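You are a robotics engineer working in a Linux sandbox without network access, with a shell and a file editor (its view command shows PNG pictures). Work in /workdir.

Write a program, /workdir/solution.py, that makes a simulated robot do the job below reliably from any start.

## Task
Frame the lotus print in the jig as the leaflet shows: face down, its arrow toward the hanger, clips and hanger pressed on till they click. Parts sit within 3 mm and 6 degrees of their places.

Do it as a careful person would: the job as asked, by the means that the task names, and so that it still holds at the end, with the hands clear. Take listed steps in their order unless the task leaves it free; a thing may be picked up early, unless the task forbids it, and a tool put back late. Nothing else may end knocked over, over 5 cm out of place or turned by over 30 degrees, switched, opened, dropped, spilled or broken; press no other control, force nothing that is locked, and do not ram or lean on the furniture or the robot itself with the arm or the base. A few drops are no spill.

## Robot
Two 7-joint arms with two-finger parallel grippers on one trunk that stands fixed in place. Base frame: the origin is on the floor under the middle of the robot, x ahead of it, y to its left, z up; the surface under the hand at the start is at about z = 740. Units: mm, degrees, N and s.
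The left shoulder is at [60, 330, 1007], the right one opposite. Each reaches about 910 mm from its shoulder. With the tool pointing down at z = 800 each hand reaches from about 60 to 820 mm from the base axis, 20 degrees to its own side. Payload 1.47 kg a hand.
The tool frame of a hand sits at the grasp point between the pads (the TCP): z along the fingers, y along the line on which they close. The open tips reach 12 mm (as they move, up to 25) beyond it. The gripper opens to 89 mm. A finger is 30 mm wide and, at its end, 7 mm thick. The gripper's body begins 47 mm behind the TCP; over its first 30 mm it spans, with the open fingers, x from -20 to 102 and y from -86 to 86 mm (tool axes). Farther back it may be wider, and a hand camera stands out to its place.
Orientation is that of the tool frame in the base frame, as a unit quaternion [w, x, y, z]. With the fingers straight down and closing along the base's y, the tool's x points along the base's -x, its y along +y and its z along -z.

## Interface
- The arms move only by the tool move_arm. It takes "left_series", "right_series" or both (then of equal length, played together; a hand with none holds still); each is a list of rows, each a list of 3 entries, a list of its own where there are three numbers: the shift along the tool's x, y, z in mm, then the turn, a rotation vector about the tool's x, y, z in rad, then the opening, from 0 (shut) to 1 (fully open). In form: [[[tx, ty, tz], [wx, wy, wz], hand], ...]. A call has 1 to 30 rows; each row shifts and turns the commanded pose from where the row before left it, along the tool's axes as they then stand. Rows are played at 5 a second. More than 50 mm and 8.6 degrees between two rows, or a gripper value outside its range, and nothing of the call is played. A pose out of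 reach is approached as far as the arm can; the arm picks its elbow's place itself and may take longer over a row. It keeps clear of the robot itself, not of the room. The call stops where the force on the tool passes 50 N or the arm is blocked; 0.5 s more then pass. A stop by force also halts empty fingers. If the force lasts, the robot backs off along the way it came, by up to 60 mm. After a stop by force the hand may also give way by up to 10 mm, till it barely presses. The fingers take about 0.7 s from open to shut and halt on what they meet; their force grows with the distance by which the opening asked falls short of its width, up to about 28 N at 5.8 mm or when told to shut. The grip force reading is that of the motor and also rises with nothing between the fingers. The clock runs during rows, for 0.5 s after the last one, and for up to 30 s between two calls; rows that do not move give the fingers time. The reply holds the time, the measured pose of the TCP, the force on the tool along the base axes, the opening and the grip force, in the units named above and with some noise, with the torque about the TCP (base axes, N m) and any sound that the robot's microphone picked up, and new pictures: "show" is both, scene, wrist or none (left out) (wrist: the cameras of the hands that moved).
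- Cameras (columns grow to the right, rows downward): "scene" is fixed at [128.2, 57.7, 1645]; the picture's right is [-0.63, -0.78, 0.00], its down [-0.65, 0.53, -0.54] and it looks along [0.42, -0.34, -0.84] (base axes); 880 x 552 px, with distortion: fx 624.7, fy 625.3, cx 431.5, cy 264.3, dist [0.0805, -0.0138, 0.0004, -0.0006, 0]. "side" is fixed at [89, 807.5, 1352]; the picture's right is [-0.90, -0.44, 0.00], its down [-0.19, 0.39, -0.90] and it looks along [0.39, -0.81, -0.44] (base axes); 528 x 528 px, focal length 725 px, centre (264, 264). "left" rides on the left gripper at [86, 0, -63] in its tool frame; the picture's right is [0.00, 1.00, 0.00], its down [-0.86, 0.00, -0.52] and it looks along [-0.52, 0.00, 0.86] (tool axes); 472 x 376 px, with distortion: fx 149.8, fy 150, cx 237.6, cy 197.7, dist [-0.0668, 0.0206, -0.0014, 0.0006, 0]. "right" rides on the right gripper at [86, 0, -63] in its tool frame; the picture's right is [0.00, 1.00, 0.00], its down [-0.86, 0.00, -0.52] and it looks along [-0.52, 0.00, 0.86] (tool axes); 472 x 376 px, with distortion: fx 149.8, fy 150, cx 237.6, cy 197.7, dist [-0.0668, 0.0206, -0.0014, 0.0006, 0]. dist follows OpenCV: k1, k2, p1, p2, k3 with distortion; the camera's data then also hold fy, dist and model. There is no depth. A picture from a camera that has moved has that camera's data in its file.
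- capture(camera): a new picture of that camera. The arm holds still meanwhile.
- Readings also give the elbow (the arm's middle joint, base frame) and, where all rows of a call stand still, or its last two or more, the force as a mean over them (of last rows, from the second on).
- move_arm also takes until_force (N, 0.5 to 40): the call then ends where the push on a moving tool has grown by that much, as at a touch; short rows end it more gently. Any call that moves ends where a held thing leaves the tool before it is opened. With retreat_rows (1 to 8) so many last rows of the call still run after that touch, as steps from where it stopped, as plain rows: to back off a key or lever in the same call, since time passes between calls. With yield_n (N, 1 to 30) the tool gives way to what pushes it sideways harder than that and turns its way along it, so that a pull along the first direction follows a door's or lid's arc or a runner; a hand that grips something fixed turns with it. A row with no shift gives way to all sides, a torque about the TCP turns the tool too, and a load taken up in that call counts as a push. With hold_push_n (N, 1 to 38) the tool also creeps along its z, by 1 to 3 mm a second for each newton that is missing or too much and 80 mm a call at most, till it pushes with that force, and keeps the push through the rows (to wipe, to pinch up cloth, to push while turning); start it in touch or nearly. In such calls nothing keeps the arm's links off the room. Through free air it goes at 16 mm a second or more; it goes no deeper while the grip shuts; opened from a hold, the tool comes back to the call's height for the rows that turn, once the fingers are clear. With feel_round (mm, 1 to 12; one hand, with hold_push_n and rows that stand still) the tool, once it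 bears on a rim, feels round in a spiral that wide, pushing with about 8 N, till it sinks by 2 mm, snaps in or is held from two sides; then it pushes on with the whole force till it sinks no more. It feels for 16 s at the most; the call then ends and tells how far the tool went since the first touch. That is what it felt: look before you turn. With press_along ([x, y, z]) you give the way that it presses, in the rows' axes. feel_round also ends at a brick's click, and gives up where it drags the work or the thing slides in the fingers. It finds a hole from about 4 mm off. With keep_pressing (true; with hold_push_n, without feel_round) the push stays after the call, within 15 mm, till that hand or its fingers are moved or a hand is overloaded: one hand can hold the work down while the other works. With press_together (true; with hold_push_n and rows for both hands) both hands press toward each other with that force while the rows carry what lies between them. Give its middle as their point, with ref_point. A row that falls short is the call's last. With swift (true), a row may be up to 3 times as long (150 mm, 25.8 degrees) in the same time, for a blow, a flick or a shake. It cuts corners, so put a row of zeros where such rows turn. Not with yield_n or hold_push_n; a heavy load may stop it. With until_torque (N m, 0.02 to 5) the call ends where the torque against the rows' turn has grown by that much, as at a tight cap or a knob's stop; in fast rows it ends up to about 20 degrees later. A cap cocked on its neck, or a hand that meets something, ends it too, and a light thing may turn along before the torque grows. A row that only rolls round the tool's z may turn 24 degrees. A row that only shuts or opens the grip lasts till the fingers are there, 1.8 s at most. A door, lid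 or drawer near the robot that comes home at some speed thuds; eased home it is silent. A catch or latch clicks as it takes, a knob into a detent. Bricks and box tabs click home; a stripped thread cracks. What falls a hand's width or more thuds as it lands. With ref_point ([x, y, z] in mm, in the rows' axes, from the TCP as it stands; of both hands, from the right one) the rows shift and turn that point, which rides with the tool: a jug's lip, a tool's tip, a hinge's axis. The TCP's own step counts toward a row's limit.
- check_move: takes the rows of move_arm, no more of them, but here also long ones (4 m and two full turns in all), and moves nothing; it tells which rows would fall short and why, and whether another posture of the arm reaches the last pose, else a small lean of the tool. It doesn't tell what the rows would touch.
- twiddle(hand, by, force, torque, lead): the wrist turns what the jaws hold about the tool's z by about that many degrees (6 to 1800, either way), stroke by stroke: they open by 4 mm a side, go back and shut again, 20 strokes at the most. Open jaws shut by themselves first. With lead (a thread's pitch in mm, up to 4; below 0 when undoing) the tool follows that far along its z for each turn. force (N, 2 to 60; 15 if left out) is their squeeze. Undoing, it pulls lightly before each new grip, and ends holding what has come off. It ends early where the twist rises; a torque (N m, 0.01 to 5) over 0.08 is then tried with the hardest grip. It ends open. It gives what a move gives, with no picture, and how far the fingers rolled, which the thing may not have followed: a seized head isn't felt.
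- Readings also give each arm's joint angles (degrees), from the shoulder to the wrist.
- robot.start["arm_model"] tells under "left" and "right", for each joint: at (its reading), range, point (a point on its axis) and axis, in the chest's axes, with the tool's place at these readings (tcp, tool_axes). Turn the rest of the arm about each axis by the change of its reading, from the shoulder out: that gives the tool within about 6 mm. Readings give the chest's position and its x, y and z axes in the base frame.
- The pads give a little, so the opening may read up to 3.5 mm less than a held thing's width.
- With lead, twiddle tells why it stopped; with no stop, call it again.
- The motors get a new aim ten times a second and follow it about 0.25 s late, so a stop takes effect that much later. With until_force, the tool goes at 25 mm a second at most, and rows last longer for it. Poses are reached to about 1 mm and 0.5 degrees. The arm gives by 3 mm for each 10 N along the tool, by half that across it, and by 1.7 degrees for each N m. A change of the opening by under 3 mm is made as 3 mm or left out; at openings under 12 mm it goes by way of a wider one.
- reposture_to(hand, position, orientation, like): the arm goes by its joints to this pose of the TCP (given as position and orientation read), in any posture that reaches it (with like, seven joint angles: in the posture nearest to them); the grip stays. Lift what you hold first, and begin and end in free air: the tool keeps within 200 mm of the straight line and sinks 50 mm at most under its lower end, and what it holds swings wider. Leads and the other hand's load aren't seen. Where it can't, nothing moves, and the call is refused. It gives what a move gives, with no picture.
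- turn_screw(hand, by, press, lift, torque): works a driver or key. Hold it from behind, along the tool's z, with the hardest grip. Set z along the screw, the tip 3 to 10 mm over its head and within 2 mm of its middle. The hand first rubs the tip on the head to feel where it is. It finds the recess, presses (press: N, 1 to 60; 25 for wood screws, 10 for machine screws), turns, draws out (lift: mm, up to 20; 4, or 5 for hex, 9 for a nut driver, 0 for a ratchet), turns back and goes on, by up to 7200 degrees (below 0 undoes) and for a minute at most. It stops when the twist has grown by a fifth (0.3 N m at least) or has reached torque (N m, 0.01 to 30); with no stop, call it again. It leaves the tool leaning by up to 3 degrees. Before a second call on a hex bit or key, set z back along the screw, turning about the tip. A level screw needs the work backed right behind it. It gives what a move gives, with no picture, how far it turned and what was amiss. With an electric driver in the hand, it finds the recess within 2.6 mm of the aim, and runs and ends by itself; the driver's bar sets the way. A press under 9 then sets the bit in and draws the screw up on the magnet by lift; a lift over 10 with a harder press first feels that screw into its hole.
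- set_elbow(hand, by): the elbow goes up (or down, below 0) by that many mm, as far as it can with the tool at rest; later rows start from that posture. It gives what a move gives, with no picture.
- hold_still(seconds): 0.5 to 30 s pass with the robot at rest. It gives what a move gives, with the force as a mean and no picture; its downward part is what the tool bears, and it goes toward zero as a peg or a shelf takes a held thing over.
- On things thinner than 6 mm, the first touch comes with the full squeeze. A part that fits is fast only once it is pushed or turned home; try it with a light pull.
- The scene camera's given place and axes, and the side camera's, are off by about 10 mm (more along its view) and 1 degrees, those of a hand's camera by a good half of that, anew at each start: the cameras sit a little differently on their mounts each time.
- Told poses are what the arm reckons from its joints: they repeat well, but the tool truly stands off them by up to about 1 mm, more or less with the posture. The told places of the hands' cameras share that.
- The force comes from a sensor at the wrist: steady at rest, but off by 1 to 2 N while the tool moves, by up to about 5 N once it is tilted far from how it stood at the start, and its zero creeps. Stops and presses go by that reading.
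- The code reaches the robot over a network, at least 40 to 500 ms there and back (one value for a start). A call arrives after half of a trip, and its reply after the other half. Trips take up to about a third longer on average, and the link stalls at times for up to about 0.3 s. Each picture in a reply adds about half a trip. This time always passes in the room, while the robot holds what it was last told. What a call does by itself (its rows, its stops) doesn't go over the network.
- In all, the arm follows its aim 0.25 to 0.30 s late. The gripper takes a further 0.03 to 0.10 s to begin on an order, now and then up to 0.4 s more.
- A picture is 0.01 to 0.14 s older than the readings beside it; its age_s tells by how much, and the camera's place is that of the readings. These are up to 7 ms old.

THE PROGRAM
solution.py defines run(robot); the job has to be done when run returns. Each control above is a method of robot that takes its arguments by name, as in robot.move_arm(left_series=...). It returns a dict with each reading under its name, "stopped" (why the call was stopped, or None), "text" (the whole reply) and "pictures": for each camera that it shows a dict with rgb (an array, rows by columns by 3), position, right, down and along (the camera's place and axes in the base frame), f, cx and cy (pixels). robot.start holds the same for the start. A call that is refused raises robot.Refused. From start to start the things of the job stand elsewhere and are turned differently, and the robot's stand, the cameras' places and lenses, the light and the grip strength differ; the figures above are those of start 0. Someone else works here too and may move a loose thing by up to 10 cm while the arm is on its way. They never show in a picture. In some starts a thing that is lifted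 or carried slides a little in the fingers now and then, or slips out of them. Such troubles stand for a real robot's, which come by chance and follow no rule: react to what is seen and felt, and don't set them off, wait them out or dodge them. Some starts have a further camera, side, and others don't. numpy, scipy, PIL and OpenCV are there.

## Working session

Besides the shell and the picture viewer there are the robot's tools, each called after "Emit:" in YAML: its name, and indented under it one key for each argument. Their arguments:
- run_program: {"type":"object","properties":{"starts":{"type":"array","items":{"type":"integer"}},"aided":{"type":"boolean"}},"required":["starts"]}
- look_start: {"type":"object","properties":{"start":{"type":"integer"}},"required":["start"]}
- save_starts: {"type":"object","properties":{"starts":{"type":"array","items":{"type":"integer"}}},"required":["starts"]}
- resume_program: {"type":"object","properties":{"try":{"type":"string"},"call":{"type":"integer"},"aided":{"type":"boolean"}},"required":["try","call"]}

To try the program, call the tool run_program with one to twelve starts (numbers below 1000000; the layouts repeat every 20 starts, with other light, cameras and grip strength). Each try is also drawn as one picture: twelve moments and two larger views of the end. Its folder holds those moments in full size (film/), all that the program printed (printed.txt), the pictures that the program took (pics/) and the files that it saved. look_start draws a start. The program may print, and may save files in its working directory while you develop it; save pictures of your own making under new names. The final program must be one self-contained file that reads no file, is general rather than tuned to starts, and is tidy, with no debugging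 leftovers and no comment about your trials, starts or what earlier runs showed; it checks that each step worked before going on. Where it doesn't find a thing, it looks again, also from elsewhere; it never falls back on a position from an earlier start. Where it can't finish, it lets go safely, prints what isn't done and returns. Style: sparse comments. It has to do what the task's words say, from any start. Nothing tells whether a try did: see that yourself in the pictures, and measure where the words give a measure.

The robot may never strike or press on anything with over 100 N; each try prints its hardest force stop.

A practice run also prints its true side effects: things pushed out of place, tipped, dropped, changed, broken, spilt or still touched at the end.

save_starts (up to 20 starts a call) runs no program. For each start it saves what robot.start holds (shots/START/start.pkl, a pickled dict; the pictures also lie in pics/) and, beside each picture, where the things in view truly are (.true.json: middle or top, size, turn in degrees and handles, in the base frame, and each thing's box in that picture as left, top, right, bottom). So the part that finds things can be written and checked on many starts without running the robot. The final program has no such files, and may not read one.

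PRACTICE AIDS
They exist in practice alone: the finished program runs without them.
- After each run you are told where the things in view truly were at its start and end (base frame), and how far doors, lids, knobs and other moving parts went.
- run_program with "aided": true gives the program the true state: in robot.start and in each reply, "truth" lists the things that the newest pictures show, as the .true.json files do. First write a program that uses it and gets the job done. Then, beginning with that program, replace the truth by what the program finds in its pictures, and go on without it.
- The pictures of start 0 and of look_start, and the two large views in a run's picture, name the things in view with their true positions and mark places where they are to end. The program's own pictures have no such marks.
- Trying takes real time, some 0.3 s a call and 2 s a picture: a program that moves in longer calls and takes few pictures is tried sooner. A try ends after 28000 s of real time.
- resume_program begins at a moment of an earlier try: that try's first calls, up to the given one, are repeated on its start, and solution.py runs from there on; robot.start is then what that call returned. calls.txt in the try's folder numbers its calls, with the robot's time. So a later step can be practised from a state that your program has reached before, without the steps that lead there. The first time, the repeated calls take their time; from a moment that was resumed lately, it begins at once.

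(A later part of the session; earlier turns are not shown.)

View /tmp/v.png

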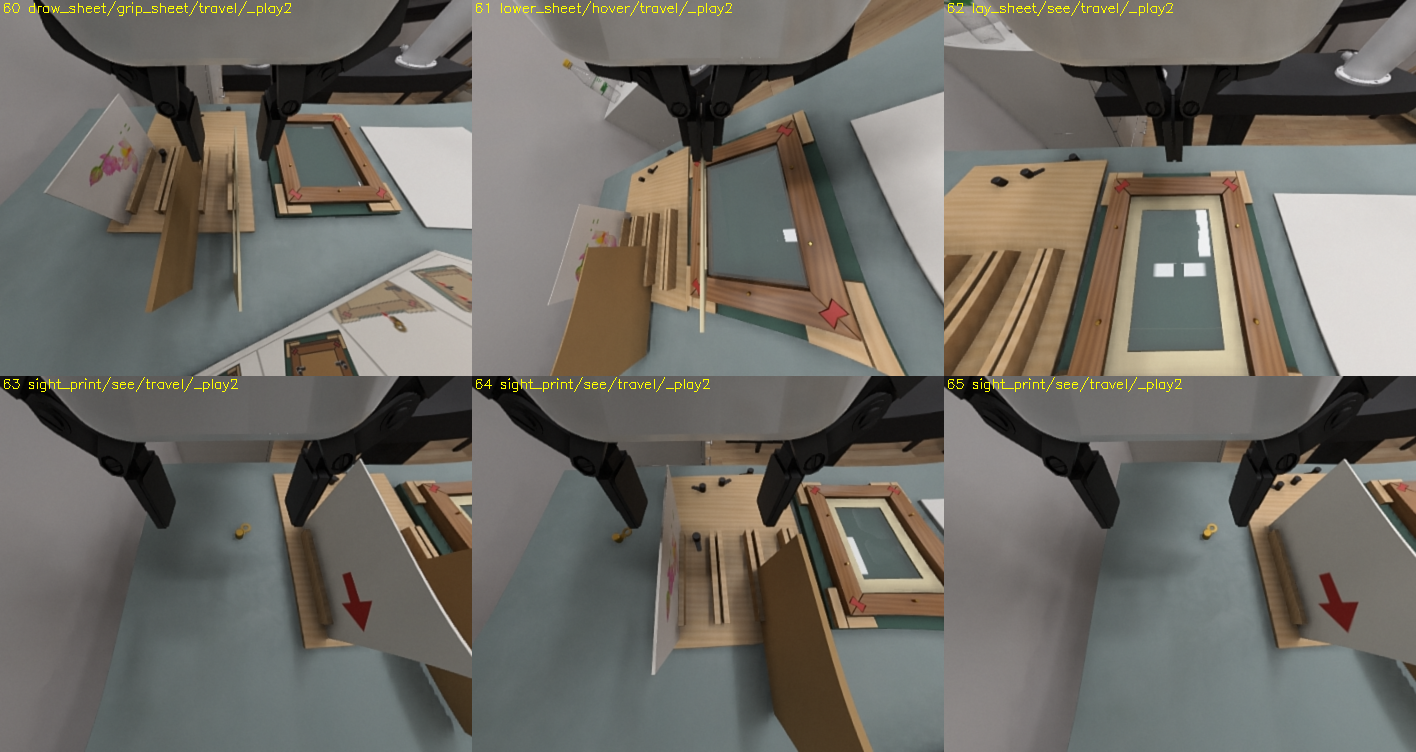

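```bash
cd /workdir && wc -l src/*
```

```text
   227 src/p1_shapes.py
   227 src/p2_vision.py
   288 src/p3_arm.py
   440 src/p4_find.py
   168 src/p5_grasp.py
   311 src/p6_job.py
   706 src/p7_steps.py
  2367 total
```

```bash
cd /workdir && cat src/p7_steps.py
```

```text
def corner_miss(body, off):
    """How far a body's corners are shifted by a pose, at most, along each axis."""
    return abs(apply(off, body.corners) - body.corners).max(0)


class Job(Bench):
    """The steps of the leaflet."""

    def shove(self, start, end):
        """Lowers the shut fingers beside a thing and pushes it along."""
        arm = self.arm
        arm.travel(shift(z=20) @ start, self.relief(), 0)
        arm.failed.append(start)
        arm.reach(shift(z=-1) @ start, force=1.5, step=1.2)
        above = shift(z=arm.pose[2, 3] - start[2, 3] + 0.4)
        if above[2, 3] < 2.5:
            arm.reach(above @ start, above @ end, force=4, step=2)
        log('shoved', P(start), above[2, 3], (arm.pose - end)[:3, 3], arm.force)  #dbg
        arm.move(shift(*2 * unit((start - end)[:3, 3])) @ arm.pose, settle=0)
        arm.rise(30, 10)

    def free_bar(self, bar, seat):
        """Pushes a bar, or one beside it, so that there is room to grip it."""
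        options, ground = [], self.ground(*self.loose)
        for pushed in [other for other in self.bars() if other in self.loose and apart(other.middle, bar.middle) < 130]:
            before = pushed.T
            for start, end, pushed.T in list(bar_pushes(pushed, self.relief(pushed), ground)):
                grip = self.arm.is_new(start) and next(self.arm.untried(bar_grips(bar, self.jig @ seat, self.relief(bar))), None)
                if grip:
                    cost = apart(start[:3, 3], end[:3, 3]) + abs(inv(grip.in_hand)[0, 3]) + 6 * (BAR_WIDTH + 11 - grip.opening)
                    options.append((cost, start, end, pushed, pushed.T))
            pushed.T = before
        log('free bar', len(options), [round(o[0]) for o in options])  #dbg
        if not options:
            raise Lost(bar, "lies where it cannot be gripped")
        _, start, end, pushed, after = min(options, key=lambda item: item[0])
        self.shove(start, end)
        pushed.T = after
        self.find_fallen_bar(pushed)

    def pick_bar(self, kind, seat):
        """Takes the nearest bar of a kind that can be gripped, after a last look from just above it."""
        for _ in range(3):
            bars = sorted((bar for bar in self.loose if bar.kind == kind), key=lambda bar: apart(bar.middle, self.jig[:3, 3]))
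            pairs = ((bar, grip) for bar in bars for grip in self.arm.untried(bar_grips(bar, self.jig @ seat, self.relief(bar))))
            bar, grip = next(pairs, (bars[0], None))
            if grip:
                break
            self.free_bar(bar, seat)
        else:
            raise Lost(bar, "lies where it cannot be gripped")
        view = self.arm.travel(shift(z=28) @ grip.tool, self.relief(), grip.opening, look=True)
        T, share, _ = fit_pose([view], [bar.body], bar.T, [5, 5, 0.3, 0.3, 0.1, 3], self.scene(bar), radii=(7, 5, 3, 2, 1.5), spacing=3)
        log('bar again', (inv(bar.T) @ T)[:3, 3], rotvec_of(inv(bar.T) @ T), share)  #dbg
        if share < 0.45:
            raise Lost(bar)
        bar.T = T
        self.arm.take(bar, grip._replace(tool=bar.T @ inv(grip.in_hand)))
        return bar

    def hover(self, place):
        """Goes to the pose place(), which hangs on where the jig is, and gives a picture that shows the jig there."""
        for _ in range(3):
            view = self.arm.travel(place(), self.relief(), look=True)
            if self.sight_jig(view):
                return view
            self.find_jig()
        raise Trouble("the jig cannot be made out")

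    def sight_held(self, view, *sigmas, **options):
        """Refits the held thing; a sigma is how far it may have slid and turned in tool axes, and later ones must fit clearly better."""
        held = self.arm.held
        pads = shift(z=tip_reach(held.grip) - 5)

        def in_hand(x):
            return nudge(pads, x) @ inv(pads) @ held.in_hand

        def model(x, view):
            return [(held.body, view.seen(view.tool @ in_hand(x)))]

        fits = [(*fit([view], model, sigma, self.scene(held), start=[0, 0, 0, 0, pitch, 0], **options), rank)
                for rank, sigma in enumerate(sigmas) for pitch in ((0, 8, -8) if rank else (0,))]
        x, share, _, _ = max(fits, key=lambda item: item[1][0] - 0.06 * item[3])
        log('in hand', held.kind, x, np.array([f[1][0] for f in fits]))  #dbg
        if share[0] > 0.35:
            held.in_hand = in_hand(x)
        return share[0] > 0.35

    def lower_bar(self, seat):
        """Lowers the held bar wide of its neighbours, draws it in over the blocks and lays it down."""
        arm, bar = self.arm, self.arm.held

        def at(along, inward, z):
            return self.jig @ seat @ shift(along, inward, z) @ inv(bar.in_hand)

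        for places in ((0, 0.2), (0, 1), (1, 0.8), (-1, 0.8)), ((0, 2), (2, 1.2), (-2, 1.2), (0, -1), (0, 0.2)):
            self.sight_held(self.hover(lambda: at(0, -1.5, 24)), [3, 0.7, 0.3, 0.1, 0.1, 0.7], [4, 0.7, 4, 0.3, 8, 0.4], [4, 1, 4, 5, 8, 0.4],
                            radii=(6, 4, 3, 2, 1.5, 1.2), tinted=False)
            for along, inward in places:
                arm.move(at(along, -1.5, 19), 10)
                arm.touch(at(along, -1.5, 10.5), at(along, inward, 10.5), at(along, inward, -3), force=2.5, step=2)
                log('bar down', (inv(self.jig @ seat) @ arm.pose @ bar.in_hand)[:3, 3], arm.force, arm.reply['right_moment'])  #dbg
                if at(0, 0, 3)[2, 3] <= arm.pose[2, 3] < at(0, 0, 7)[2, 3]:
                    arm.touch(at(along, inward, -3), force=4, step=1)
                    log('bar pressed', (inv(self.jig @ seat) @ arm.pose @ bar.in_hand)[:3, 3], arm.force, arm.reply['right_moment'])  #dbg
                if arm.pose[2, 3] < at(0, 0, 3)[2, 3]:
                    return arm.release(7)
        arm.release(7)
        raise Lost(bar, "does not go down into the jig")

    def lying_at(self, kind, seat):
        """A loose thing that seems to have come down in its seat, or None. That is believed once for each thing taken."""
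        for thing in self.loose if self.arm.has_taken and not self.arm.held else ():
            off = inv(self.jig @ seat) @ thing.T
            miss = corner_miss(thing.body, off) if "bar" in kind else abs(off[:3, 3])
            if thing.kind == kind and (miss < ((6, 6, 9) if kind == "key" else (3.5, 2.5, 3.5))).all():
                self.arm.has_taken = False
                return thing
        return None

    def seat_bar(self, name):
        kind, seat = BAR_SEATS[name]
        for again in range(3):
            bar = None if again else self.lying_at(kind, seat)
            if bar is None:
                bar = self.arm.held or self.pick_bar(kind, seat)
                self.lower_bar(seat)
            view = self.see(apply(bar.T, (0, 30, 0)), yaw_of(self.jig @ seat) + 90, 170, 0, 0)
            self.sight_jig(view)
            fits = [fit_pose([view], [bar.body], T, [1, 2, 0.3, 0.2, 0.2, 1], self.scene(bar), tinted=False) for T in (self.jig @ seat, bar.T)]
            bar.T, share, _ = fits[int(fits[1][1] > fits[0][1] + 0.05)]
            miss = corner_miss(bar.body, inv(self.jig @ seat) @ bar.T)[1]
            log('bar seated', name, (inv(self.jig @ seat) @ bar.T)[:3, 3], rotvec_of(inv(self.jig @ seat) @ bar.T), share, miss, fits[0][1], fits[1][1])  #dbg
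            if share < 0.55:
                raise Lost(bar)
            if miss < 2.5:
                self.loose.remove(bar)
                self.seated[name] = bar, inv(self.jig) @ bar.T
                return
        raise Trouble(f"the {name} does not sit right")

    def grip_sheet(self, name, along=0.0):
        """Takes a sheet in the rack by its top edge."""
        arm, sheet = self.arm, Thing(name, SHEETS[name], None)
        G = hand((along, 0, SHEET_HEIGHT - 13 + tip_reach(THICK[name])), 180)
        self.sight_rack([arm.travel(shift(z=45) @ sheet_pose(self.rack, name, self.standing[name]) @ G, self.relief(), 44, look=True)])
        sheet.T = sheet_pose(self.rack, name, self.standing[name])
        arm.move(shift(z=18) @ sheet.T @ G)
        arm.take(sheet, Grip(sheet.T @ G, inv(G), THICK[name], 44))
        return sheet

    def draw_sheet(self, name, goal, along, lift):
        """Takes a sheet in the rack and draws it along between its rails."""
        arm, start = self.arm, self.standing[name]
        sheet = self.grip_sheet(name, along)
        before = arm.pose
        try:
            arm.reach(shift(z=lift) @ before, shift(*self.rack[:3, 0] * (goal - start) + lift * Z) @ before, force=4, step=5)
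        finally:
            self.standing[name] = start + (arm.pose - before)[:3, 3] @ self.rack[:3, 0]
        log('slid', name, goal, self.standing[name], arm.force)  #dbg
        return sheet

    def slide_sheet(self, name, goal, lean=0):
        """Moves a sheet along its rails, and leaves it leaning a little to one side."""
        arm = self.arm
        sheet = self.draw_sheet(name, goal, np.clip(10 - SHEET_X - (self.standing[name] + goal) / 2, -65, 65), 1.5)
        arm.move(shift(*self.rack[:3, 1] * 4 * lean - 1.5 * Z) @ arm.pose @ turn(X * 2 * lean), settle=0)
        arm.release(44 - sheet.grip)
        arm.rise(25, 12)

    def slides_for(self, points, margin):
        """Where to slide the sheets that stand in the way of some points (rack axes), and at what cost."""
        litter = np.concatenate([apply(inv(self.rack) @ part.T, WIRES[part.kind]) for part in self.loose if part.kind in PARTS])
        cost, slides = 0, {}
        for name, now in self.standing.items():
            near = points[(abs(points[:, 1] - SLOTS[name]) < margin) & (points[:, 2] < SHEET_HEIGHT + 8), 0] - SHEET_X
            back, forward = near.max(initial=-np.inf) + SHEET_HALF + 0.7 * margin, near.min(initial=np.inf) - SHEET_HALF - 0.7 * margin
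            if forward < now < back:
                track = litter[abs(litter[:, 1] - SLOTS[name]) < 4, 0] - SHEET_X
                goals = [min(back + 15, self.room[name])] * int(back < self.room[name]) + [max(forward - 8, -FORWARD)] * int(forward > -FORWARD)
                price, slides[name] = min([(1 + abs(goal) / 100 + 2 * (abs(track - goal) < SHEET_HALF + 2).any(), goal) for goal in goals], default=(np.inf, now))
                cost += price
        return cost, slides

    def pinch_plans(self, part):
        """Yields (cost, slides, None) for the grips of a part that the sheets can be cleared for."""
        tried = set()
        for grip in self.arm.untried(part_grips(part, self.relief(part, False), self.rack[:3, 0], lambda in_hand: False)):
            if grip.tool[:3, :3].round(2).tobytes() not in tried:
                tried.add(grip.tool[:3, :3].round(2).tobytes())
                points = np.r_[finger_points(grip.opening), housing_points(grip.opening)]
                cost, slides = self.slides_for(apply(inv(self.rack) @ grip.tool, np.r_[points, points - 15 * Z, points - 30 * Z]), 13)
                yield cost + len(tried) / 10, slides, None

    def rake_plans(self, part):
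        """Yields (cost, slides, stroke) for drawing a part along its lane with one of the open fingers."""
        corners, relief = apply(inv(self.rack) @ part.T, part.body.corners), self.relief(part, False)
        x, y, _ = corners.mean(0)
        lane = np.clip(60 * round(y / 60), -120, 120)
        for (way, goal), yaw, aside, width in itertools.product(((-1, -50), (1, 90)), (90, 270), (0, 1, -1, 2, -2), (WIDE, 70, 50)):
            start = way * ((way * corners[:, 0]).min() - 3 + width / 2)
            T = hand((start, lane + aside, 4.5 + tip_reach(width)), yaw)
            if way * (goal - x) > 10 and relief.gap(self.rack @ T, finger_points(width), 2) > 2 and strain(self.rack @ T) < 1:
                end = shift(goal - x + 3 * way) @ T
                cost, slides = self.slides_for(np.concatenate([apply(U, housing_points(width)) for U in (T, end)]), 6.5)
                wide = relief.gap(self.rack @ T, finger_points(width), 3) > 2
                yield cost + 2 + way / 2 + abs(aside) / 10 - wide, slides, (T, end, width)

    def make_room(self, part):
        """Slides sheets along their rails, and a part along its lane, so that the hand can get at it; tells whether there was a way."""
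        cost, slides, stroke = min([*self.pinch_plans(part), *self.rake_plans(part)], key=lambda plan: plan[0], default=(np.inf, {}, None))
        log('make room', apply(inv(self.rack), part.middle), cost, slides, stroke and (P(stroke[0]), P(stroke[1]), stroke[2]))  #dbg
        if cost == np.inf:
            return False
        for name, goal in slides.items():
            self.slide_sheet(name, goal, np.sign(SLOTS[name] - apply(inv(self.rack), part.middle)[1]))
        if stroke:
            self.rake(part, *stroke)
        return True

    def rake(self, part, start, end, width):
        arm = self.arm
        self.sight_rack([arm.travel(self.rack @ shift(z=140) @ start, self.relief(), width, look=True)])
        arm.reach(self.rack @ shift(z=26) @ start, step=5)
        arm.reach(self.rack @ start, force=2.5, step=2)
        above = (inv(self.rack) @ arm.pose - start)[2, 3]
        if above < 3:
            arm.reach(self.rack @ shift(z=2 * above) @ end, force=4, step=5)
            part.T = shift(*(arm.pose - self.rack @ start)[:2, 3]) @ part.T
        log('raked', above, (inv(self.rack) @ arm.pose - end)[:3, 3], arm.force)  #dbg
        arm.rise(135, 15, settle=0)

    def set_down(self):
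        """Lays the held small part on the empty board, as near to upright as the wrist can tip it."""
        arm, part = self.arm, self.arm.held
        relief, options = self.relief(), []
        pitch, _ = tipping(part.kind, part.in_hand)
        points = np.r_[arm.load(), finger_points(part.grip), finger_points(part.grip + 10)]
        for x, y, yaw in itertools.product((-70, -20, 30), (-50, 0), range(0, 360, 20)):
            spot, T = apply(self.board, (x, y, 0)), hand((0, 0, 0), yaw, pitch)
            T = shift(*(spot - apply(T, part.in_hand[:3, 3]))[:2], spot[2] - apply(T, points)[:, 2].min()) @ T
            crowd = sum(apart(thing.middle, spot) < 45 for thing in self.loose if thing is not part)
            if relief.gap(T, housing_points(part.grip + 10), 8) > 3:
                options.append((crowd + max(strain(T), strain(shift(z=40) @ T)) + apart(spot, SHOULDER) / 1000 + abs(wrist_turn(T)) / 900, T))
        if not options:
            raise Trouble(f"there is no room to lay the {part.kind} down")
        T = min(options, key=lambda item: item[0])[1]
        arm.travel(shift(z=14) @ T, relief, settle=0)
        arm.reach(shift(z=-4) @ T, force=1.5, step=2)
        log('set down', part.kind, pitch, _, arm.pose[2, 3] - T[2, 3], arm.force)  #dbg
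        arm.release(12)
        arm.rise(25, 8)
        self.loose.remove(part)
        self.loose.insert(0, part)

    def seat_poses(self, part, in_hand, seat, relief):
        """The easy tool poses, best first, that have a held part at its seat."""
        poses = [self.jig @ seat @ turn(Z * flip) @ inv(in_hand) for flip in ((0, 180) if part.kind == "key" else (0,))]
< truncated lines 262-424 >
...elf.lying_at(kind, seat)
        if part is None:
            part, seen = self.start_part(kind, seat)
        if kind != "key" and not arm.clicked:
            self.align(part, seen)
        height = self.feel_height(apply(seen, (0, 0, HALF_HEIGHT[kind])), above=14)
        log('height', name, height)  #dbg
        if height < 3.5 if kind != "key" else height > 1:
            before = arm.pose[2, 3]
            arm.push(20 if kind == "key" else 34)
            height += arm.pose[2, 3] - before
        arm.rise(25, 12, settle=0)
        if height > 1.8 and not arm.clicked or height < -4:
            raise Lost(part, "has not gone home")
        self.loose.remove(part)
        self.seated[name] = part, seen
        if kind != "key" and not arm.clicked:
            self.doubts.append(f"the {name} has not clicked")

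    def pick_sheet(self, name):
        """Takes a sheet out of the rack, low and leaning toward the jig, round the front of those in between."""
        arm, between = self.arm, [other for other in self.standing if SLOTS[other] > SLOTS[name]]
        flip = self.sight_print() if name == "print" else np.eye(4)
        for other in between:
            if self.standing[other] < self.room[other] - 8:
                self.slide_sheet(other, self.room[other])
        goal = min([-10] + [self.standing[other] - 2 * SHEET_HALF - 14 for other in between])
        sheet = self.draw_sheet(name, goal if goal > -FORWARD else -10, -22, 15)
        slid = self.standing.pop(name)
        grip, sheet.in_hand = inv(sheet.in_hand), sheet.in_hand @ flip
        way = [sheet_pose(self.rack, name, slid) @ shift(0, y, z) @ turn(X * -lean) @ grip for y, z, lean in ((0, 26, 5), (10, 32, LEAN))]
        if between and slid > goal + 8:
            arm.rise(30, 8)
            return
        arm.play(line(arm.pose, way[0], 8) + line(*way, 15))
        if between:
            arm.move(shift(*self.rack[:3, 1] * (SLOTS["mount"] + 10 - SLOTS[name])) @ way[1], 35, 0)

    def sight_print(self):
        """How the print in the rack is turned from face toward the jig and arrow away from the robot."""
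        T = sheet_pose(self.rack, "print", self.standing["print"])
        for side in -100, 70, -140:
            views = [self.see(apply(T, (0, side, 0)), 180, 220, 50, 10)]
            for flip, lean in itertools.product(SHEET_FLIPS, (0, 4, -4)):
                if shows_arrow(views, T @ turn(X * lean) @ flip):
                    return flip
        raise Trouble("the print's arrow is not to be seen")

    def landing(self, name, in_hand):
        """The jig's axes, turned so that a sheet's held edge ends toward y; the sheet's half sizes and its tool pose from its foot's corner."""
        tool = lying(name) @ inv(in_hand)
        quarters = round((bearing(-tool[:3, 2]) - 90) / 90)
        size = np.roll([SHEET_HALF, SHEET_HEIGHT / 2], quarters)
        return turn(Z * 90 * quarters), size, inv(turn(Z * 90 * quarters) @ shift(*-size, THICK[name] / 2) @ turn(X * -90)) @ tool

    def lower_sheet(self, level):
        """Stands the held sheet aslant in the rebate, one corner first, and lets it down on one finger."""
        arm, sheet = self.arm, self.arm.held
        turned, size, grip = self.landing(sheet.kind, sheet.in_hand)
        (wall_x, wall_y), upright = size + 1, np.cos(np.radians(LEAN))
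        dip = np.degrees(np.arcsin(21 / (2 * size[0] - 12) / upright))

        def standing(x, y, z, dip):
            return self.jig @ turned @ shift(x, y, z) @ turn(X * -LEAN) @ turn(Y * -dip) @ grip

        def corner():
            return inv(self.jig @ turned) @ arm.pose @ inv(grip)

        # The first sheet's corner comes down inside the lip, on the jig's floor.
        inset, sunk = (13, LIP) if level == LIP else (10, 0)
        x, y = inset - wall_x, inset - wall_y
        self.hover(lambda: standing(x, y, BAR_HEIGHT + 16, dip))
        arm.move(standing(x, y, level + 11, dip), 8, 0)
        arm.touch(standing(x, y, level - sunk - 8, dip), force=1.5, step=1)
        floor = corner()[2, 3] + sunk
        log('sheet corner', sheet.kind, corner()[:3, 3] - (x, y, level - sunk), arm.force, arm.reply['right_moment'])  #dbg
        arm.move(standing(x, y, floor + 2, dip))
        found = arm.touch(standing(-wall_x - 9, y, floor + 2, dip), force=1.5, step=0.8)
        log('sheet wall', found, corner()[:3, 3] - (-wall_x, y, level), arm.force, arm.reply['right_moment'])  #dbg
        x = corner()[0, 3] + 1.2 - (BAR_HEIGHT - level - 2) / upright * np.tan(np.radians(dip))
        arm.play([standing(x, y, floor + 1.5, angle) for angle in np.linspace(dip, 3.5, 4)[1:]])
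        found = arm.play([standing(x, y, floor + 1.5, angle) for angle in np.arange(3, -6, -0.45)], until_force=1.2)
        dip = np.degrees(np.arcsin(corner()[2, 0] / upright)) + 0.6
        log('sheet level', found, dip, corner()[:3, 3] - (-wall_x, y, level), arm.force, arm.reply['right_moment'])  #dbg
        arm.move(standing(x, y, floor + 1.5, dip))
        found = arm.touch(standing(x, -wall_y - 6, floor + 1, dip), force=1.5, step=0.8)
        log('sheet foot', found, corner()[:3, 3] - (-wall_x, -wall_y, level), arm.force, arm.reply['right_moment'])  #dbg
        arm.held = None
        for width in 14, 26, 40:
            arm.jaws(width)
        frame, radius = self.jig @ turned, 2 * size[1] - 15
        tip = min(apply(inv(frame) @ arm.pose, [(0, side * 20, tip_reach(40)) for side in (1, -1)]), key=lambda point: point[2])
        angles = np.linspace(np.arctan2(tip[2] - level, tip[1] + wall_y), np.arcsin((BAR_HEIGHT + 6.5 - level) / radius), 9)[1:]
        way = [(tip[0], radius * np.cos(a) - wall_y, level + radius * np.sin(a)) for a in angles]
        way += [(tip[0], y, way[-1][2]) for y in np.linspace(way[-1][1], wall_y + 12, 9)[1:]]
        poses = [shift(*frame[:3, :3] @ (point - tip)) @ arm.pose for point in way]
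        lifts = np.maximum(1.5 - self.relief().gap(poses, finger_points(40), 5), 0)
        arm.play([shift(z=lift) @ T for lift, T in zip(lifts, poses)], 1)
        arm.rise(30)
        self.seated[sheet.kind] = sheet, shift(z=level) @ lying(sheet.kind)

    def sheet_grip(self, sheet, relief):
        """A way to take a fallen sheet from which it can be laid, or None."""

        def can_lay(in_hand):
            turned, size, grip = self.landing(sheet.kind, in_hand)
            return strain(self.jig @ turned @ shift(*-size, BAR_HEIGHT) @ turn(X * -LEAN) @ grip) < 1

        return next((pair for pair in sheet_grips(sheet, relief, can_lay) if self.arm.is_new(pair[0].tool)), None)

    def scoop_sheet(self, sheet, grip, risen):
        """Puts one finger under a fallen sheet's edge, lifts that till the sheet lies along the pads, and shuts them."""
        arm = self.arm
        arm.travel(grip.tool @ shift(z=-30), self.relief(), grip.opening)
        arm.failed.append(grip.tool)
        if not arm.reach(grip.tool, force=2.5, step=2) and np.linalg.norm((arm.pose - grip.tool)[:3, 3]) > 3:
            raise Lost(sheet, "has something in its way")
        arm.jaws(0)
        log('scoop shut', arm.width, arm.force, arm.reply['right_moment'])  #dbg
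        arm.move(risen, 6, 2)
        log('scooped', arm.width, arm.force, arm.reply['right_moment'])  #dbg
        if not grip.width / 3 < arm.width < grip.width + 2:
            arm.jaws(grip.opening)
            raise Lost(sheet, "was missed by the fingers")
        arm.failed.pop()
        self.loose.remove(sheet)
        arm.held, sheet.grip, sheet.in_hand = sheet, grip.width, grip.in_hand
        arm.rise(30, 10)

    def sheet_pushes(self, sheet, relief):
        """Yields pushes, best first, that bring a fallen sheet into the rebate, or else an edge of it over a gap."""
        ground, foot, options = self.ground(), grid(shift(), (-88, 89), (-63, 64), 3.5).reshape(-1, 3), []
        level = sheet.T @ inv(lying(sheet.kind))
        level = level @ turn(X * 180 * (level[2, 2] < 0))
        off = inv(self.jig) @ sheet.T @ inv(lying(sheet.kind))
        for E, half in SHEET_EDGES:
            way = unit(-(sheet.T @ E)[:3, 2] * (1, 1, 0))
            if abs(off[:2, 3]).max() < 40 and abs(yaw_of(off)) < 15 and off[2, 2] > 0:
                excess = (self.jig[:3, 3] - sheet.middle) @ way + half * abs(off[1, 0])
                options += [(-excess / 100, E, half, excess + 3)] * int(excess > 0.3)
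            before = ground.resting(level, foot)
            for distance in range(4, 90, 4):
                T = ground.resting(shift(*way * distance) @ level, foot)
                if T[2, 3] > before[2, 3] + 1.8 or self.is_in_way(T, foot):
                    break
                moved, before = Thing(sheet.kind, sheet.body, T @ inv(level) @ sheet.T), T
                if distance % 12 == 0 and self.sheet_grip(moved, relief):
                    options.append((distance, E, half, distance + 3))
                    break
        for _, E, half, distance in sorted(options, key=lambda item: item[0]):
            push = edge_push(sheet, E, half, distance, relief)
            if push and self.arm.is_new(push[0], 2):
                yield push

    def is_in_way(self, T, points):
        """Whether a standing sheet is in the way of some points."""
        return any(SHEET_ROOM.distance(sheet_pose(self.rack, name, slid), apply(T, points) + 3 * Z).min() < 0 for name, slid in self.standing.items())

    def regain_sheet(self, sheet, level):
        """Gets a fallen sheet back into the hand, unless it can be pushed into the rebate."""
        seat = shift(z=level) @ lying(sheet.kind)
        for _ in range(6):
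            if sheet not in self.loose:
                return
            off = apply(inv(self.jig) @ sheet.T, sheet.body.corners) - apply(seat, sheet.body.corners)
            if abs(off).max() < 4.5 and off[:, 2].max() < 3.5:
                self.loose.remove(sheet)
                self.seated[sheet.kind] = sheet, seat
                return
            relief = self.relief(sheet)
            grip = self.sheet_grip(sheet, relief)
            log('fallen sheet', off.mean(0), grip and (P(grip[0].tool), P(grip[1]), inv(grip[0].in_hand)[:3, 3]))  #dbg
            if grip:
                return self.scoop_sheet(sheet, *grip)
            push = next(self.sheet_pushes(sheet, relief), None)
            if push is None:
                break
            self.shove(*push)
            sheet.T = shift(*(self.arm.pose - push[0])[:2, 3] * 0.8) @ sheet.T
            self.find_sheet(sheet)
        raise Lost(sheet, "cannot be taken up again")

    def lay_sheet(self, name):
        level = LIP + sum(THICK[layer] for layer in LAYERS[:LAYERS.index(name)])
        for sheet in [thing for thing in self.loose if thing.kind == name]:
            self.regain_sheet(sheet, level)
        if name in self.standing:
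            self.pick_sheet(name)
        if self.arm.held:
            self.lower_sheet(level)
        sheet, seat = self.seated[name]
        view = self.see(self.jig[:3, 3], 180, 200, 0, 0, 0)
        self.sight_jig(view)
        sheet.T, top = self.jig @ seat, level + THICK[name]
        there = sheet_evidence([view], name, np.array([sheet.T]), 4, ())[0]
        heights = [self.feel_height((end * (REBATE_X - 24), end * (REBATE_Y - 11), top), above=BAR_HEIGHT + 14 - top) for end in (1, -1)]
        log('sheet heights', name, np.array(heights), there, name == "print" and shows_arrow([view], sheet.T))  #dbg
        if max(heights) > 2.5 or there < 0.4 or name == "print" and not shows_arrow([view], sheet.T):
            del self.seated[name]
            raise Lost(sheet, "does not lie flat in the rebate")

    def recover(self, trouble):
        if not self.arm.held:
            self.arm.move(self.arm.pose @ shift(z=-35), 15)
        if isinstance(trouble, Lost):
            thing = trouble.thing
            if thing.kind in PARTS:
                self.loose.remove(thing)
                self.look_round(thing.middle, thing.kind)
            elif thing.kind in SHEETS:
                self.find_sheet(thing)
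            else:
                self.find_fallen_bar(thing)

    def attempt(self, step, *arguments):
        """Does a step, with a few more tries after a trouble; tells whether it is done."""
        trouble = None
        for _ in range(7):
            try:
                if trouble:
                    self.recover(trouble)
                step(*arguments)
                return True
            except Trouble as error:
                trouble = error
                print(*arguments, error)
                log(traceback.format_exc())  #dbg
        return False

    def survey(self):
        self.arm.park_left()
        self.calibrate()
        self.find_rack()
        self.find_bars()
        self.find_parts()

    def assemble(self):
        """Does the steps in the leaflet's order, as far as they can be done."""
        keys = [name for name, (kind, _) in PART_SEATS.items() if kind == "key"]
        steps = [(self.seat_bar, name) for name in BAR_SEATS] + [(self.seat_part, name) for name in keys]
        steps += [(self.lay_sheet, name) for name in LAYERS] + [(self.find_parts,)] + [(self.seat_part, name) for name in PART_SEATS]
        for step, *name in steps:
            if name and name[0] in self.seated:
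                continue
            ckpt(self, name[0] if name else "parts")  #dbg
            if not self.attempt(step, *name):
                self.let_go()
                if step != self.seat_part:
                    return

    def let_go(self):
        """Lays whatever the hand holds on the board."""
        arm = self.arm
        if arm.held:
            relief, over = self.relief(), shift(*self.board[:2, 3] - apply(arm.pose, arm.load().mean(0))[:2]) @ arm.pose
            poses = [shift(x, y) @ over for x in (0, -50) for y in range(-120, 121, 15)]
            T = min((shift(z=12 - relief.hand_gap(T, arm.width + 30, 4, arm.load())) @ T for T in poses), key=lambda T: T[2, 3] + 20 * strain(T))
            arm.travel(T, relief)
            arm.reach(shift(z=-25) @ T)
            arm.release(30)
            arm.move(arm.pose @ shift(z=-40), 10)

    def undone(self):
        return [f"the {name} is not in place" for name in (*BAR_SEATS, *LAYERS, *PART_SEATS) if name not in self.seated] + self.doubts


def run(robot):
    job = Job(robot)
    if RESUME: restore(job, RESUME)  #dbg
    try:
        if RESUME: job.survey = lambda: 0  #dbg
        if job.attempt(job.survey):
            job.assemble()
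    except Exception as error:
        print("Stopped:", error)
        log(traceback.format_exc())  #dbg
    for last in job.let_go, lambda: job.arm.rise(max(1000 - job.arm.pose[2, 3], 0), 20):
        try:
            last()
        except Trouble as error:
            print(error)
    print("Not done: " + "; ".join(job.undone()) if job.undone() else "The print is framed.")
    job.arm.look(); log('real', time.time() - D.t0, job.undone())  #dbg
```

```bash
cd /workdir && sed -n 258,428p src/p7_steps.py
```

```text
    def seat_poses(self, part, in_hand, seat, relief):
        """The easy tool poses, best first, that have a held part at its seat."""
        poses = [self.jig @ seat @ turn(Z * flip) @ inv(in_hand) for flip in ((0, 180) if part.kind == "key" else (0,))]
        return sorted((T for T in poses if strain(T) < 0.8 and relief.gap(T, housing_points(26), 4) > 0), key=strain)

    def choose(self, kind, seat, grips):
        """The loose part to take next: one that is in the way at the seat, one of the kind, or one that is in the way of these."""
        for look in None, self.find_parts, lambda: self.look_round(self.jig[:3, 3], kind), lambda: self.look_round(self.board[:3, 3], kind):
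            if look:
                look()
            small = [part for part in self.loose if part.kind in PARTS]
            at_seat = [part for part in small if apart(part.middle, apply(self.jig, seat[:3, 3])) < 42]
            wanted = [part for part in small if part.kind == kind]
            beside = [part for part in small if part.kind != kind and any(apart(part.middle, other.middle) < 45 for other in wanted)]
            for parts in at_seat, wanted, beside:
                for part in parts:
                    if next(grips(part), None):
                        return part
                for part in parts:
                    self.inspect(part)
                    if next(grips(part), None) or self.standing and self.make_room(part):
                        return part
            if wanted and look:
                raise Trouble(f"no {kind} can be reached")
        raise Trouble(f"no {kind} is to be found")

    def fetch(self, kind, seat):
        """Gets a part into the hand so that it can go to its seat, setting it upright on the board first if need be."""
        arm = self.arm

        def grips(part):
            relief = self.relief(part)
            return arm.untried(part_grips(part, relief, self.rack[:3, 0], lambda in_hand: part.kind == kind and self.seat_poses(part, in_hand, seat, relief)))

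        for _ in range(7):
            part = self.choose(kind, seat, grips)
            self.inspect(part)
            grip = next(grips(part), None)
            if grip is None:
                continue
            log('pinch', part.kind, P(part.T), grip[2:], np.round(yaw_and_lean(grip.tool)[0]), yaw_and_lean(grip.tool)[1], grip.in_hand[:3, 3])  #dbg
            view = arm.travel(grip.tool @ shift(z=-30), self.relief(), grip.opening, look=True)
            if view.shows(part.middle, self.scene(part)):
                evidence, area, _ = Patch(view, part.kind, part.middle, self.scene(part)).evidence(part.T)
                log('last look', part.kind, evidence / (area + 1), area)  #dbg
                if evidence < 0.1 * area:
                    raise Lost(part)
            arm.take(part, grip)
            arm.move(arm.pose @ shift(z=-30), 12, 0)
            if grip.direct:
                return part
            self.set_down()
        raise Trouble(f"no {kind} comes to lie so that it can be gripped")

    def aim_part(self, seat):
        """Shows the camera the held part over its seat; gives that seat, as seen, and the tool pose that has the part in it."""
        arm, part = self.arm, self.arm.held
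        key = part.kind == "key"
        mark = shift(z=6 if key else -7)
        for first in 0, 2:
            poses = self.seat_poses(part, part.in_hand, seat, self.relief())
            if not poses:
                break
            around = apply(self.jig @ seat @ mark, 1.2 * POCKET.corners if key else np.c_[disc(0, 0, 5.5, 8), np.full(8, 3)])
            for back, height in ((0, 26), (7, 26), (7, 33), (14, 33), (20, 40))[first:]:
                T = shift(*height * Z - back * unit(poses[0][:3, 0] * (1, 1, 0))) @ poses[0]
                if in_sight(apply(T, MOUNT[:3, 3]), around, [(part.body, T @ part.in_hand)]):
                    break
            view = arm.travel(T, self.relief(), look=True)
            if not self.sight_held(view, [1.5, 0.4, 0.01, 0.01, 0.01, 0.3], spacing=1.5):
                break
            if key:
                found = find_pocket(view, self.jig @ seat @ mark, self.things())
            else:
                found = find_pin(view, apply(self.jig @ seat, mark[:3, 3]), [(part.body, part.T)])
                found = None if found is None else flat(*found, yaw_of(self.jig @ seat))
            if found is not None:
                log('seat', part.kind, back, height, (inv(self.jig @ seat) @ found @ inv(mark))[:3, 3], yaw_of(inv(self.jig @ seat) @ found))  #dbg
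                goals = [found @ inv(mark) @ turn(Z * flip) @ inv(part.in_hand) for flip in (0, 180)]
                return inv(self.jig) @ found @ inv(mark), min(goals, key=lambda T: np.linalg.norm(rotvec_of(inv(arm.pose) @ T)))
            self.find_jig()
        return None, None

    def feel_in(self, goal):
        """Dabs the held part down round a tool pose till it sinks into its pocket or onto its pin; tells whether it did."""
        arm, part = self.arm, self.arm.held
        key = part.kind == "key"
        rim, inside = (11.6, 9.0) if key else (4.5, -1.0)
        sight = apply(goal, MOUNT[:3, 3]) - apply(goal, part.in_hand[:3, 3])
        level, slant = flat(*goal[:3, 3], bearing(sight)), np.hypot(*sight[:2]) / sight[2]
        arm.move(shift(z=rim + 9) @ goal, 10, 2)
        arm.zero = arm.force  #dbg
        top, dabs = rim, []
        for _ in range(20):
            # What is lower in the hand than it was taken to be is also farther from the camera.
            slid = np.array([0.85 * slant * (top - rim), 0])
            bottom = max(top - 2.3, inside)
            spot = likeliest_spot(np.mean(self.offsets[key], 0) + slid, dabs, bottom)
            T = shift(*level[:3, :2] @ spot) @ goal
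            arm.touch(shift(z=top + 2.5) @ T, shift(z=top - rim - 1) @ T, force=4.5, step=1.2)
            dabs.append(apply(inv(level), arm.pose[:3, 3]))
            log('dab', part.kind, spot, dabs[-1], arm.force - arm.zero, arm.reply['right_moment'])  #dbg
            if dabs[-1][2] > rim + 5.5:
                break
            if dabs[-1][2] < bottom:
                self.offsets[key].append(dabs[-1][:2] - slid)
                log('entered', part.kind, len(dabs), dabs[-1], top, slant, yaw_and_lean(goal))  #dbg
                return True
            top = max(dab[2] for dab in dabs[-4:])
            arm.rise(top + 3 - dabs[-1][2], settle=0)
        return False

    def sight_part(self, part, seat):
        """Measures a part that should be in its seat, from two sides; gives its pose in the seat's axes, or None."""
        along = yaw_of(self.jig @ seat)
        views = [self.see(apply(self.jig @ seat, part_middle(part.kind)), yaw, 105, 25, 10)
                 for yaw in sorted((along + 45 + 90 * np.arange(4)) % 360, key=lambda yaw: abs(yaw - 180))[:2]]
        fits = [fit_pose(views, [part.body], self.jig @ seat @ turn(Z * yaw), [1.5, 1.5, 0.5, 0.3, 0.3, 6], self.scene(part), spacing=1.5) for yaw in (0, 8, -8, 18, -18)]
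        T, share, _ = max(fits, key=lambda item: item[1])
        log('seated', part.kind, (inv(self.jig @ seat) @ T)[:3, 3], rotvec_of(inv(self.jig @ seat) @ T), share, _, [(round(yaw_of(inv(self.jig @ seat) @ f[0]), 1), round(f[1], 2)) for f in fits])  #dbg
        return inv(self.jig @ seat) @ T if share > 0.45 else None

    def twist(self, part, seat, angle):
        """Turns a clip or the hanger on its pin."""
        arm = self.arm
        yaw = min(yaw_of(self.jig @ seat) + 180 * np.arange(2), key=lambda yaw: strain(hand(apply(self.jig, seat[:3, 3]), yaw)) + abs(wrap(yaw - 180)) / 900)
        T = hand(apply(self.jig @ seat, (0, 0, tip_reach(14) - 2)), yaw)
        arm.travel(shift(z=22) @ T, self.relief(), 26)
        arm.reach(T)
        arm.jaws(0)
        arm.play(line(arm.pose, arm.pose @ turn(Z * -angle), degrees=3), 1)
        log('twisted', angle, arm.width, arm.force, arm.reply['right_moment'])  #dbg
        arm.jaws(26)
        arm.rise(25, 12, settle=0)

    def start_part(self, kind, seat):
        """Gets a part into its pocket or onto its pin and lets it go; gives the part and its seat as seen."""
        arm = self.arm
        part = arm.held or self.fetch(kind, seat)
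        for _ in range(2):
            seen, goal = self.aim_part(seat)
            if goal is not None and self.feel_in(goal):
                arm.release(7)
                arm.rise(25, 10, settle=0)
                part.T = self.jig @ seen
                return part, seen
        self.set_down()
        if self.missing(kind):
            self.look_round(apply(self.jig, seat[:3, 3]), kind)
        raise Trouble(f"the {kind} does not find its place")

    def align(self, part, seat):
        """Turns a clip or the hanger on its pin till it points the right way; once pressed on, it turns no more."""
        for limit in 2, 2.5, 3, 4:
            T = self.sight_part(part, seat)
            if T is None or np.linalg.norm(T[:3, 3] - Z) > 3:
                raise Lost(part, "is not on its pin")
            if abs(yaw_of(T)) < limit:
                return
            self.twist(part, seat, -yaw_of(T))
        raise Lost(part, "does not turn on its pin")

    def seat_part(self, name):
        arm, (kind, seat) = self.arm, PART_SEATS[name]
        arm.clicked, seen = False, seat
        part = self.lying_at(kind, seat)
        if part is None:
            part, seen = self.start_part(kind, seat)
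        if kind != "key" and not arm.clicked:
            self.align(part, seen)
```

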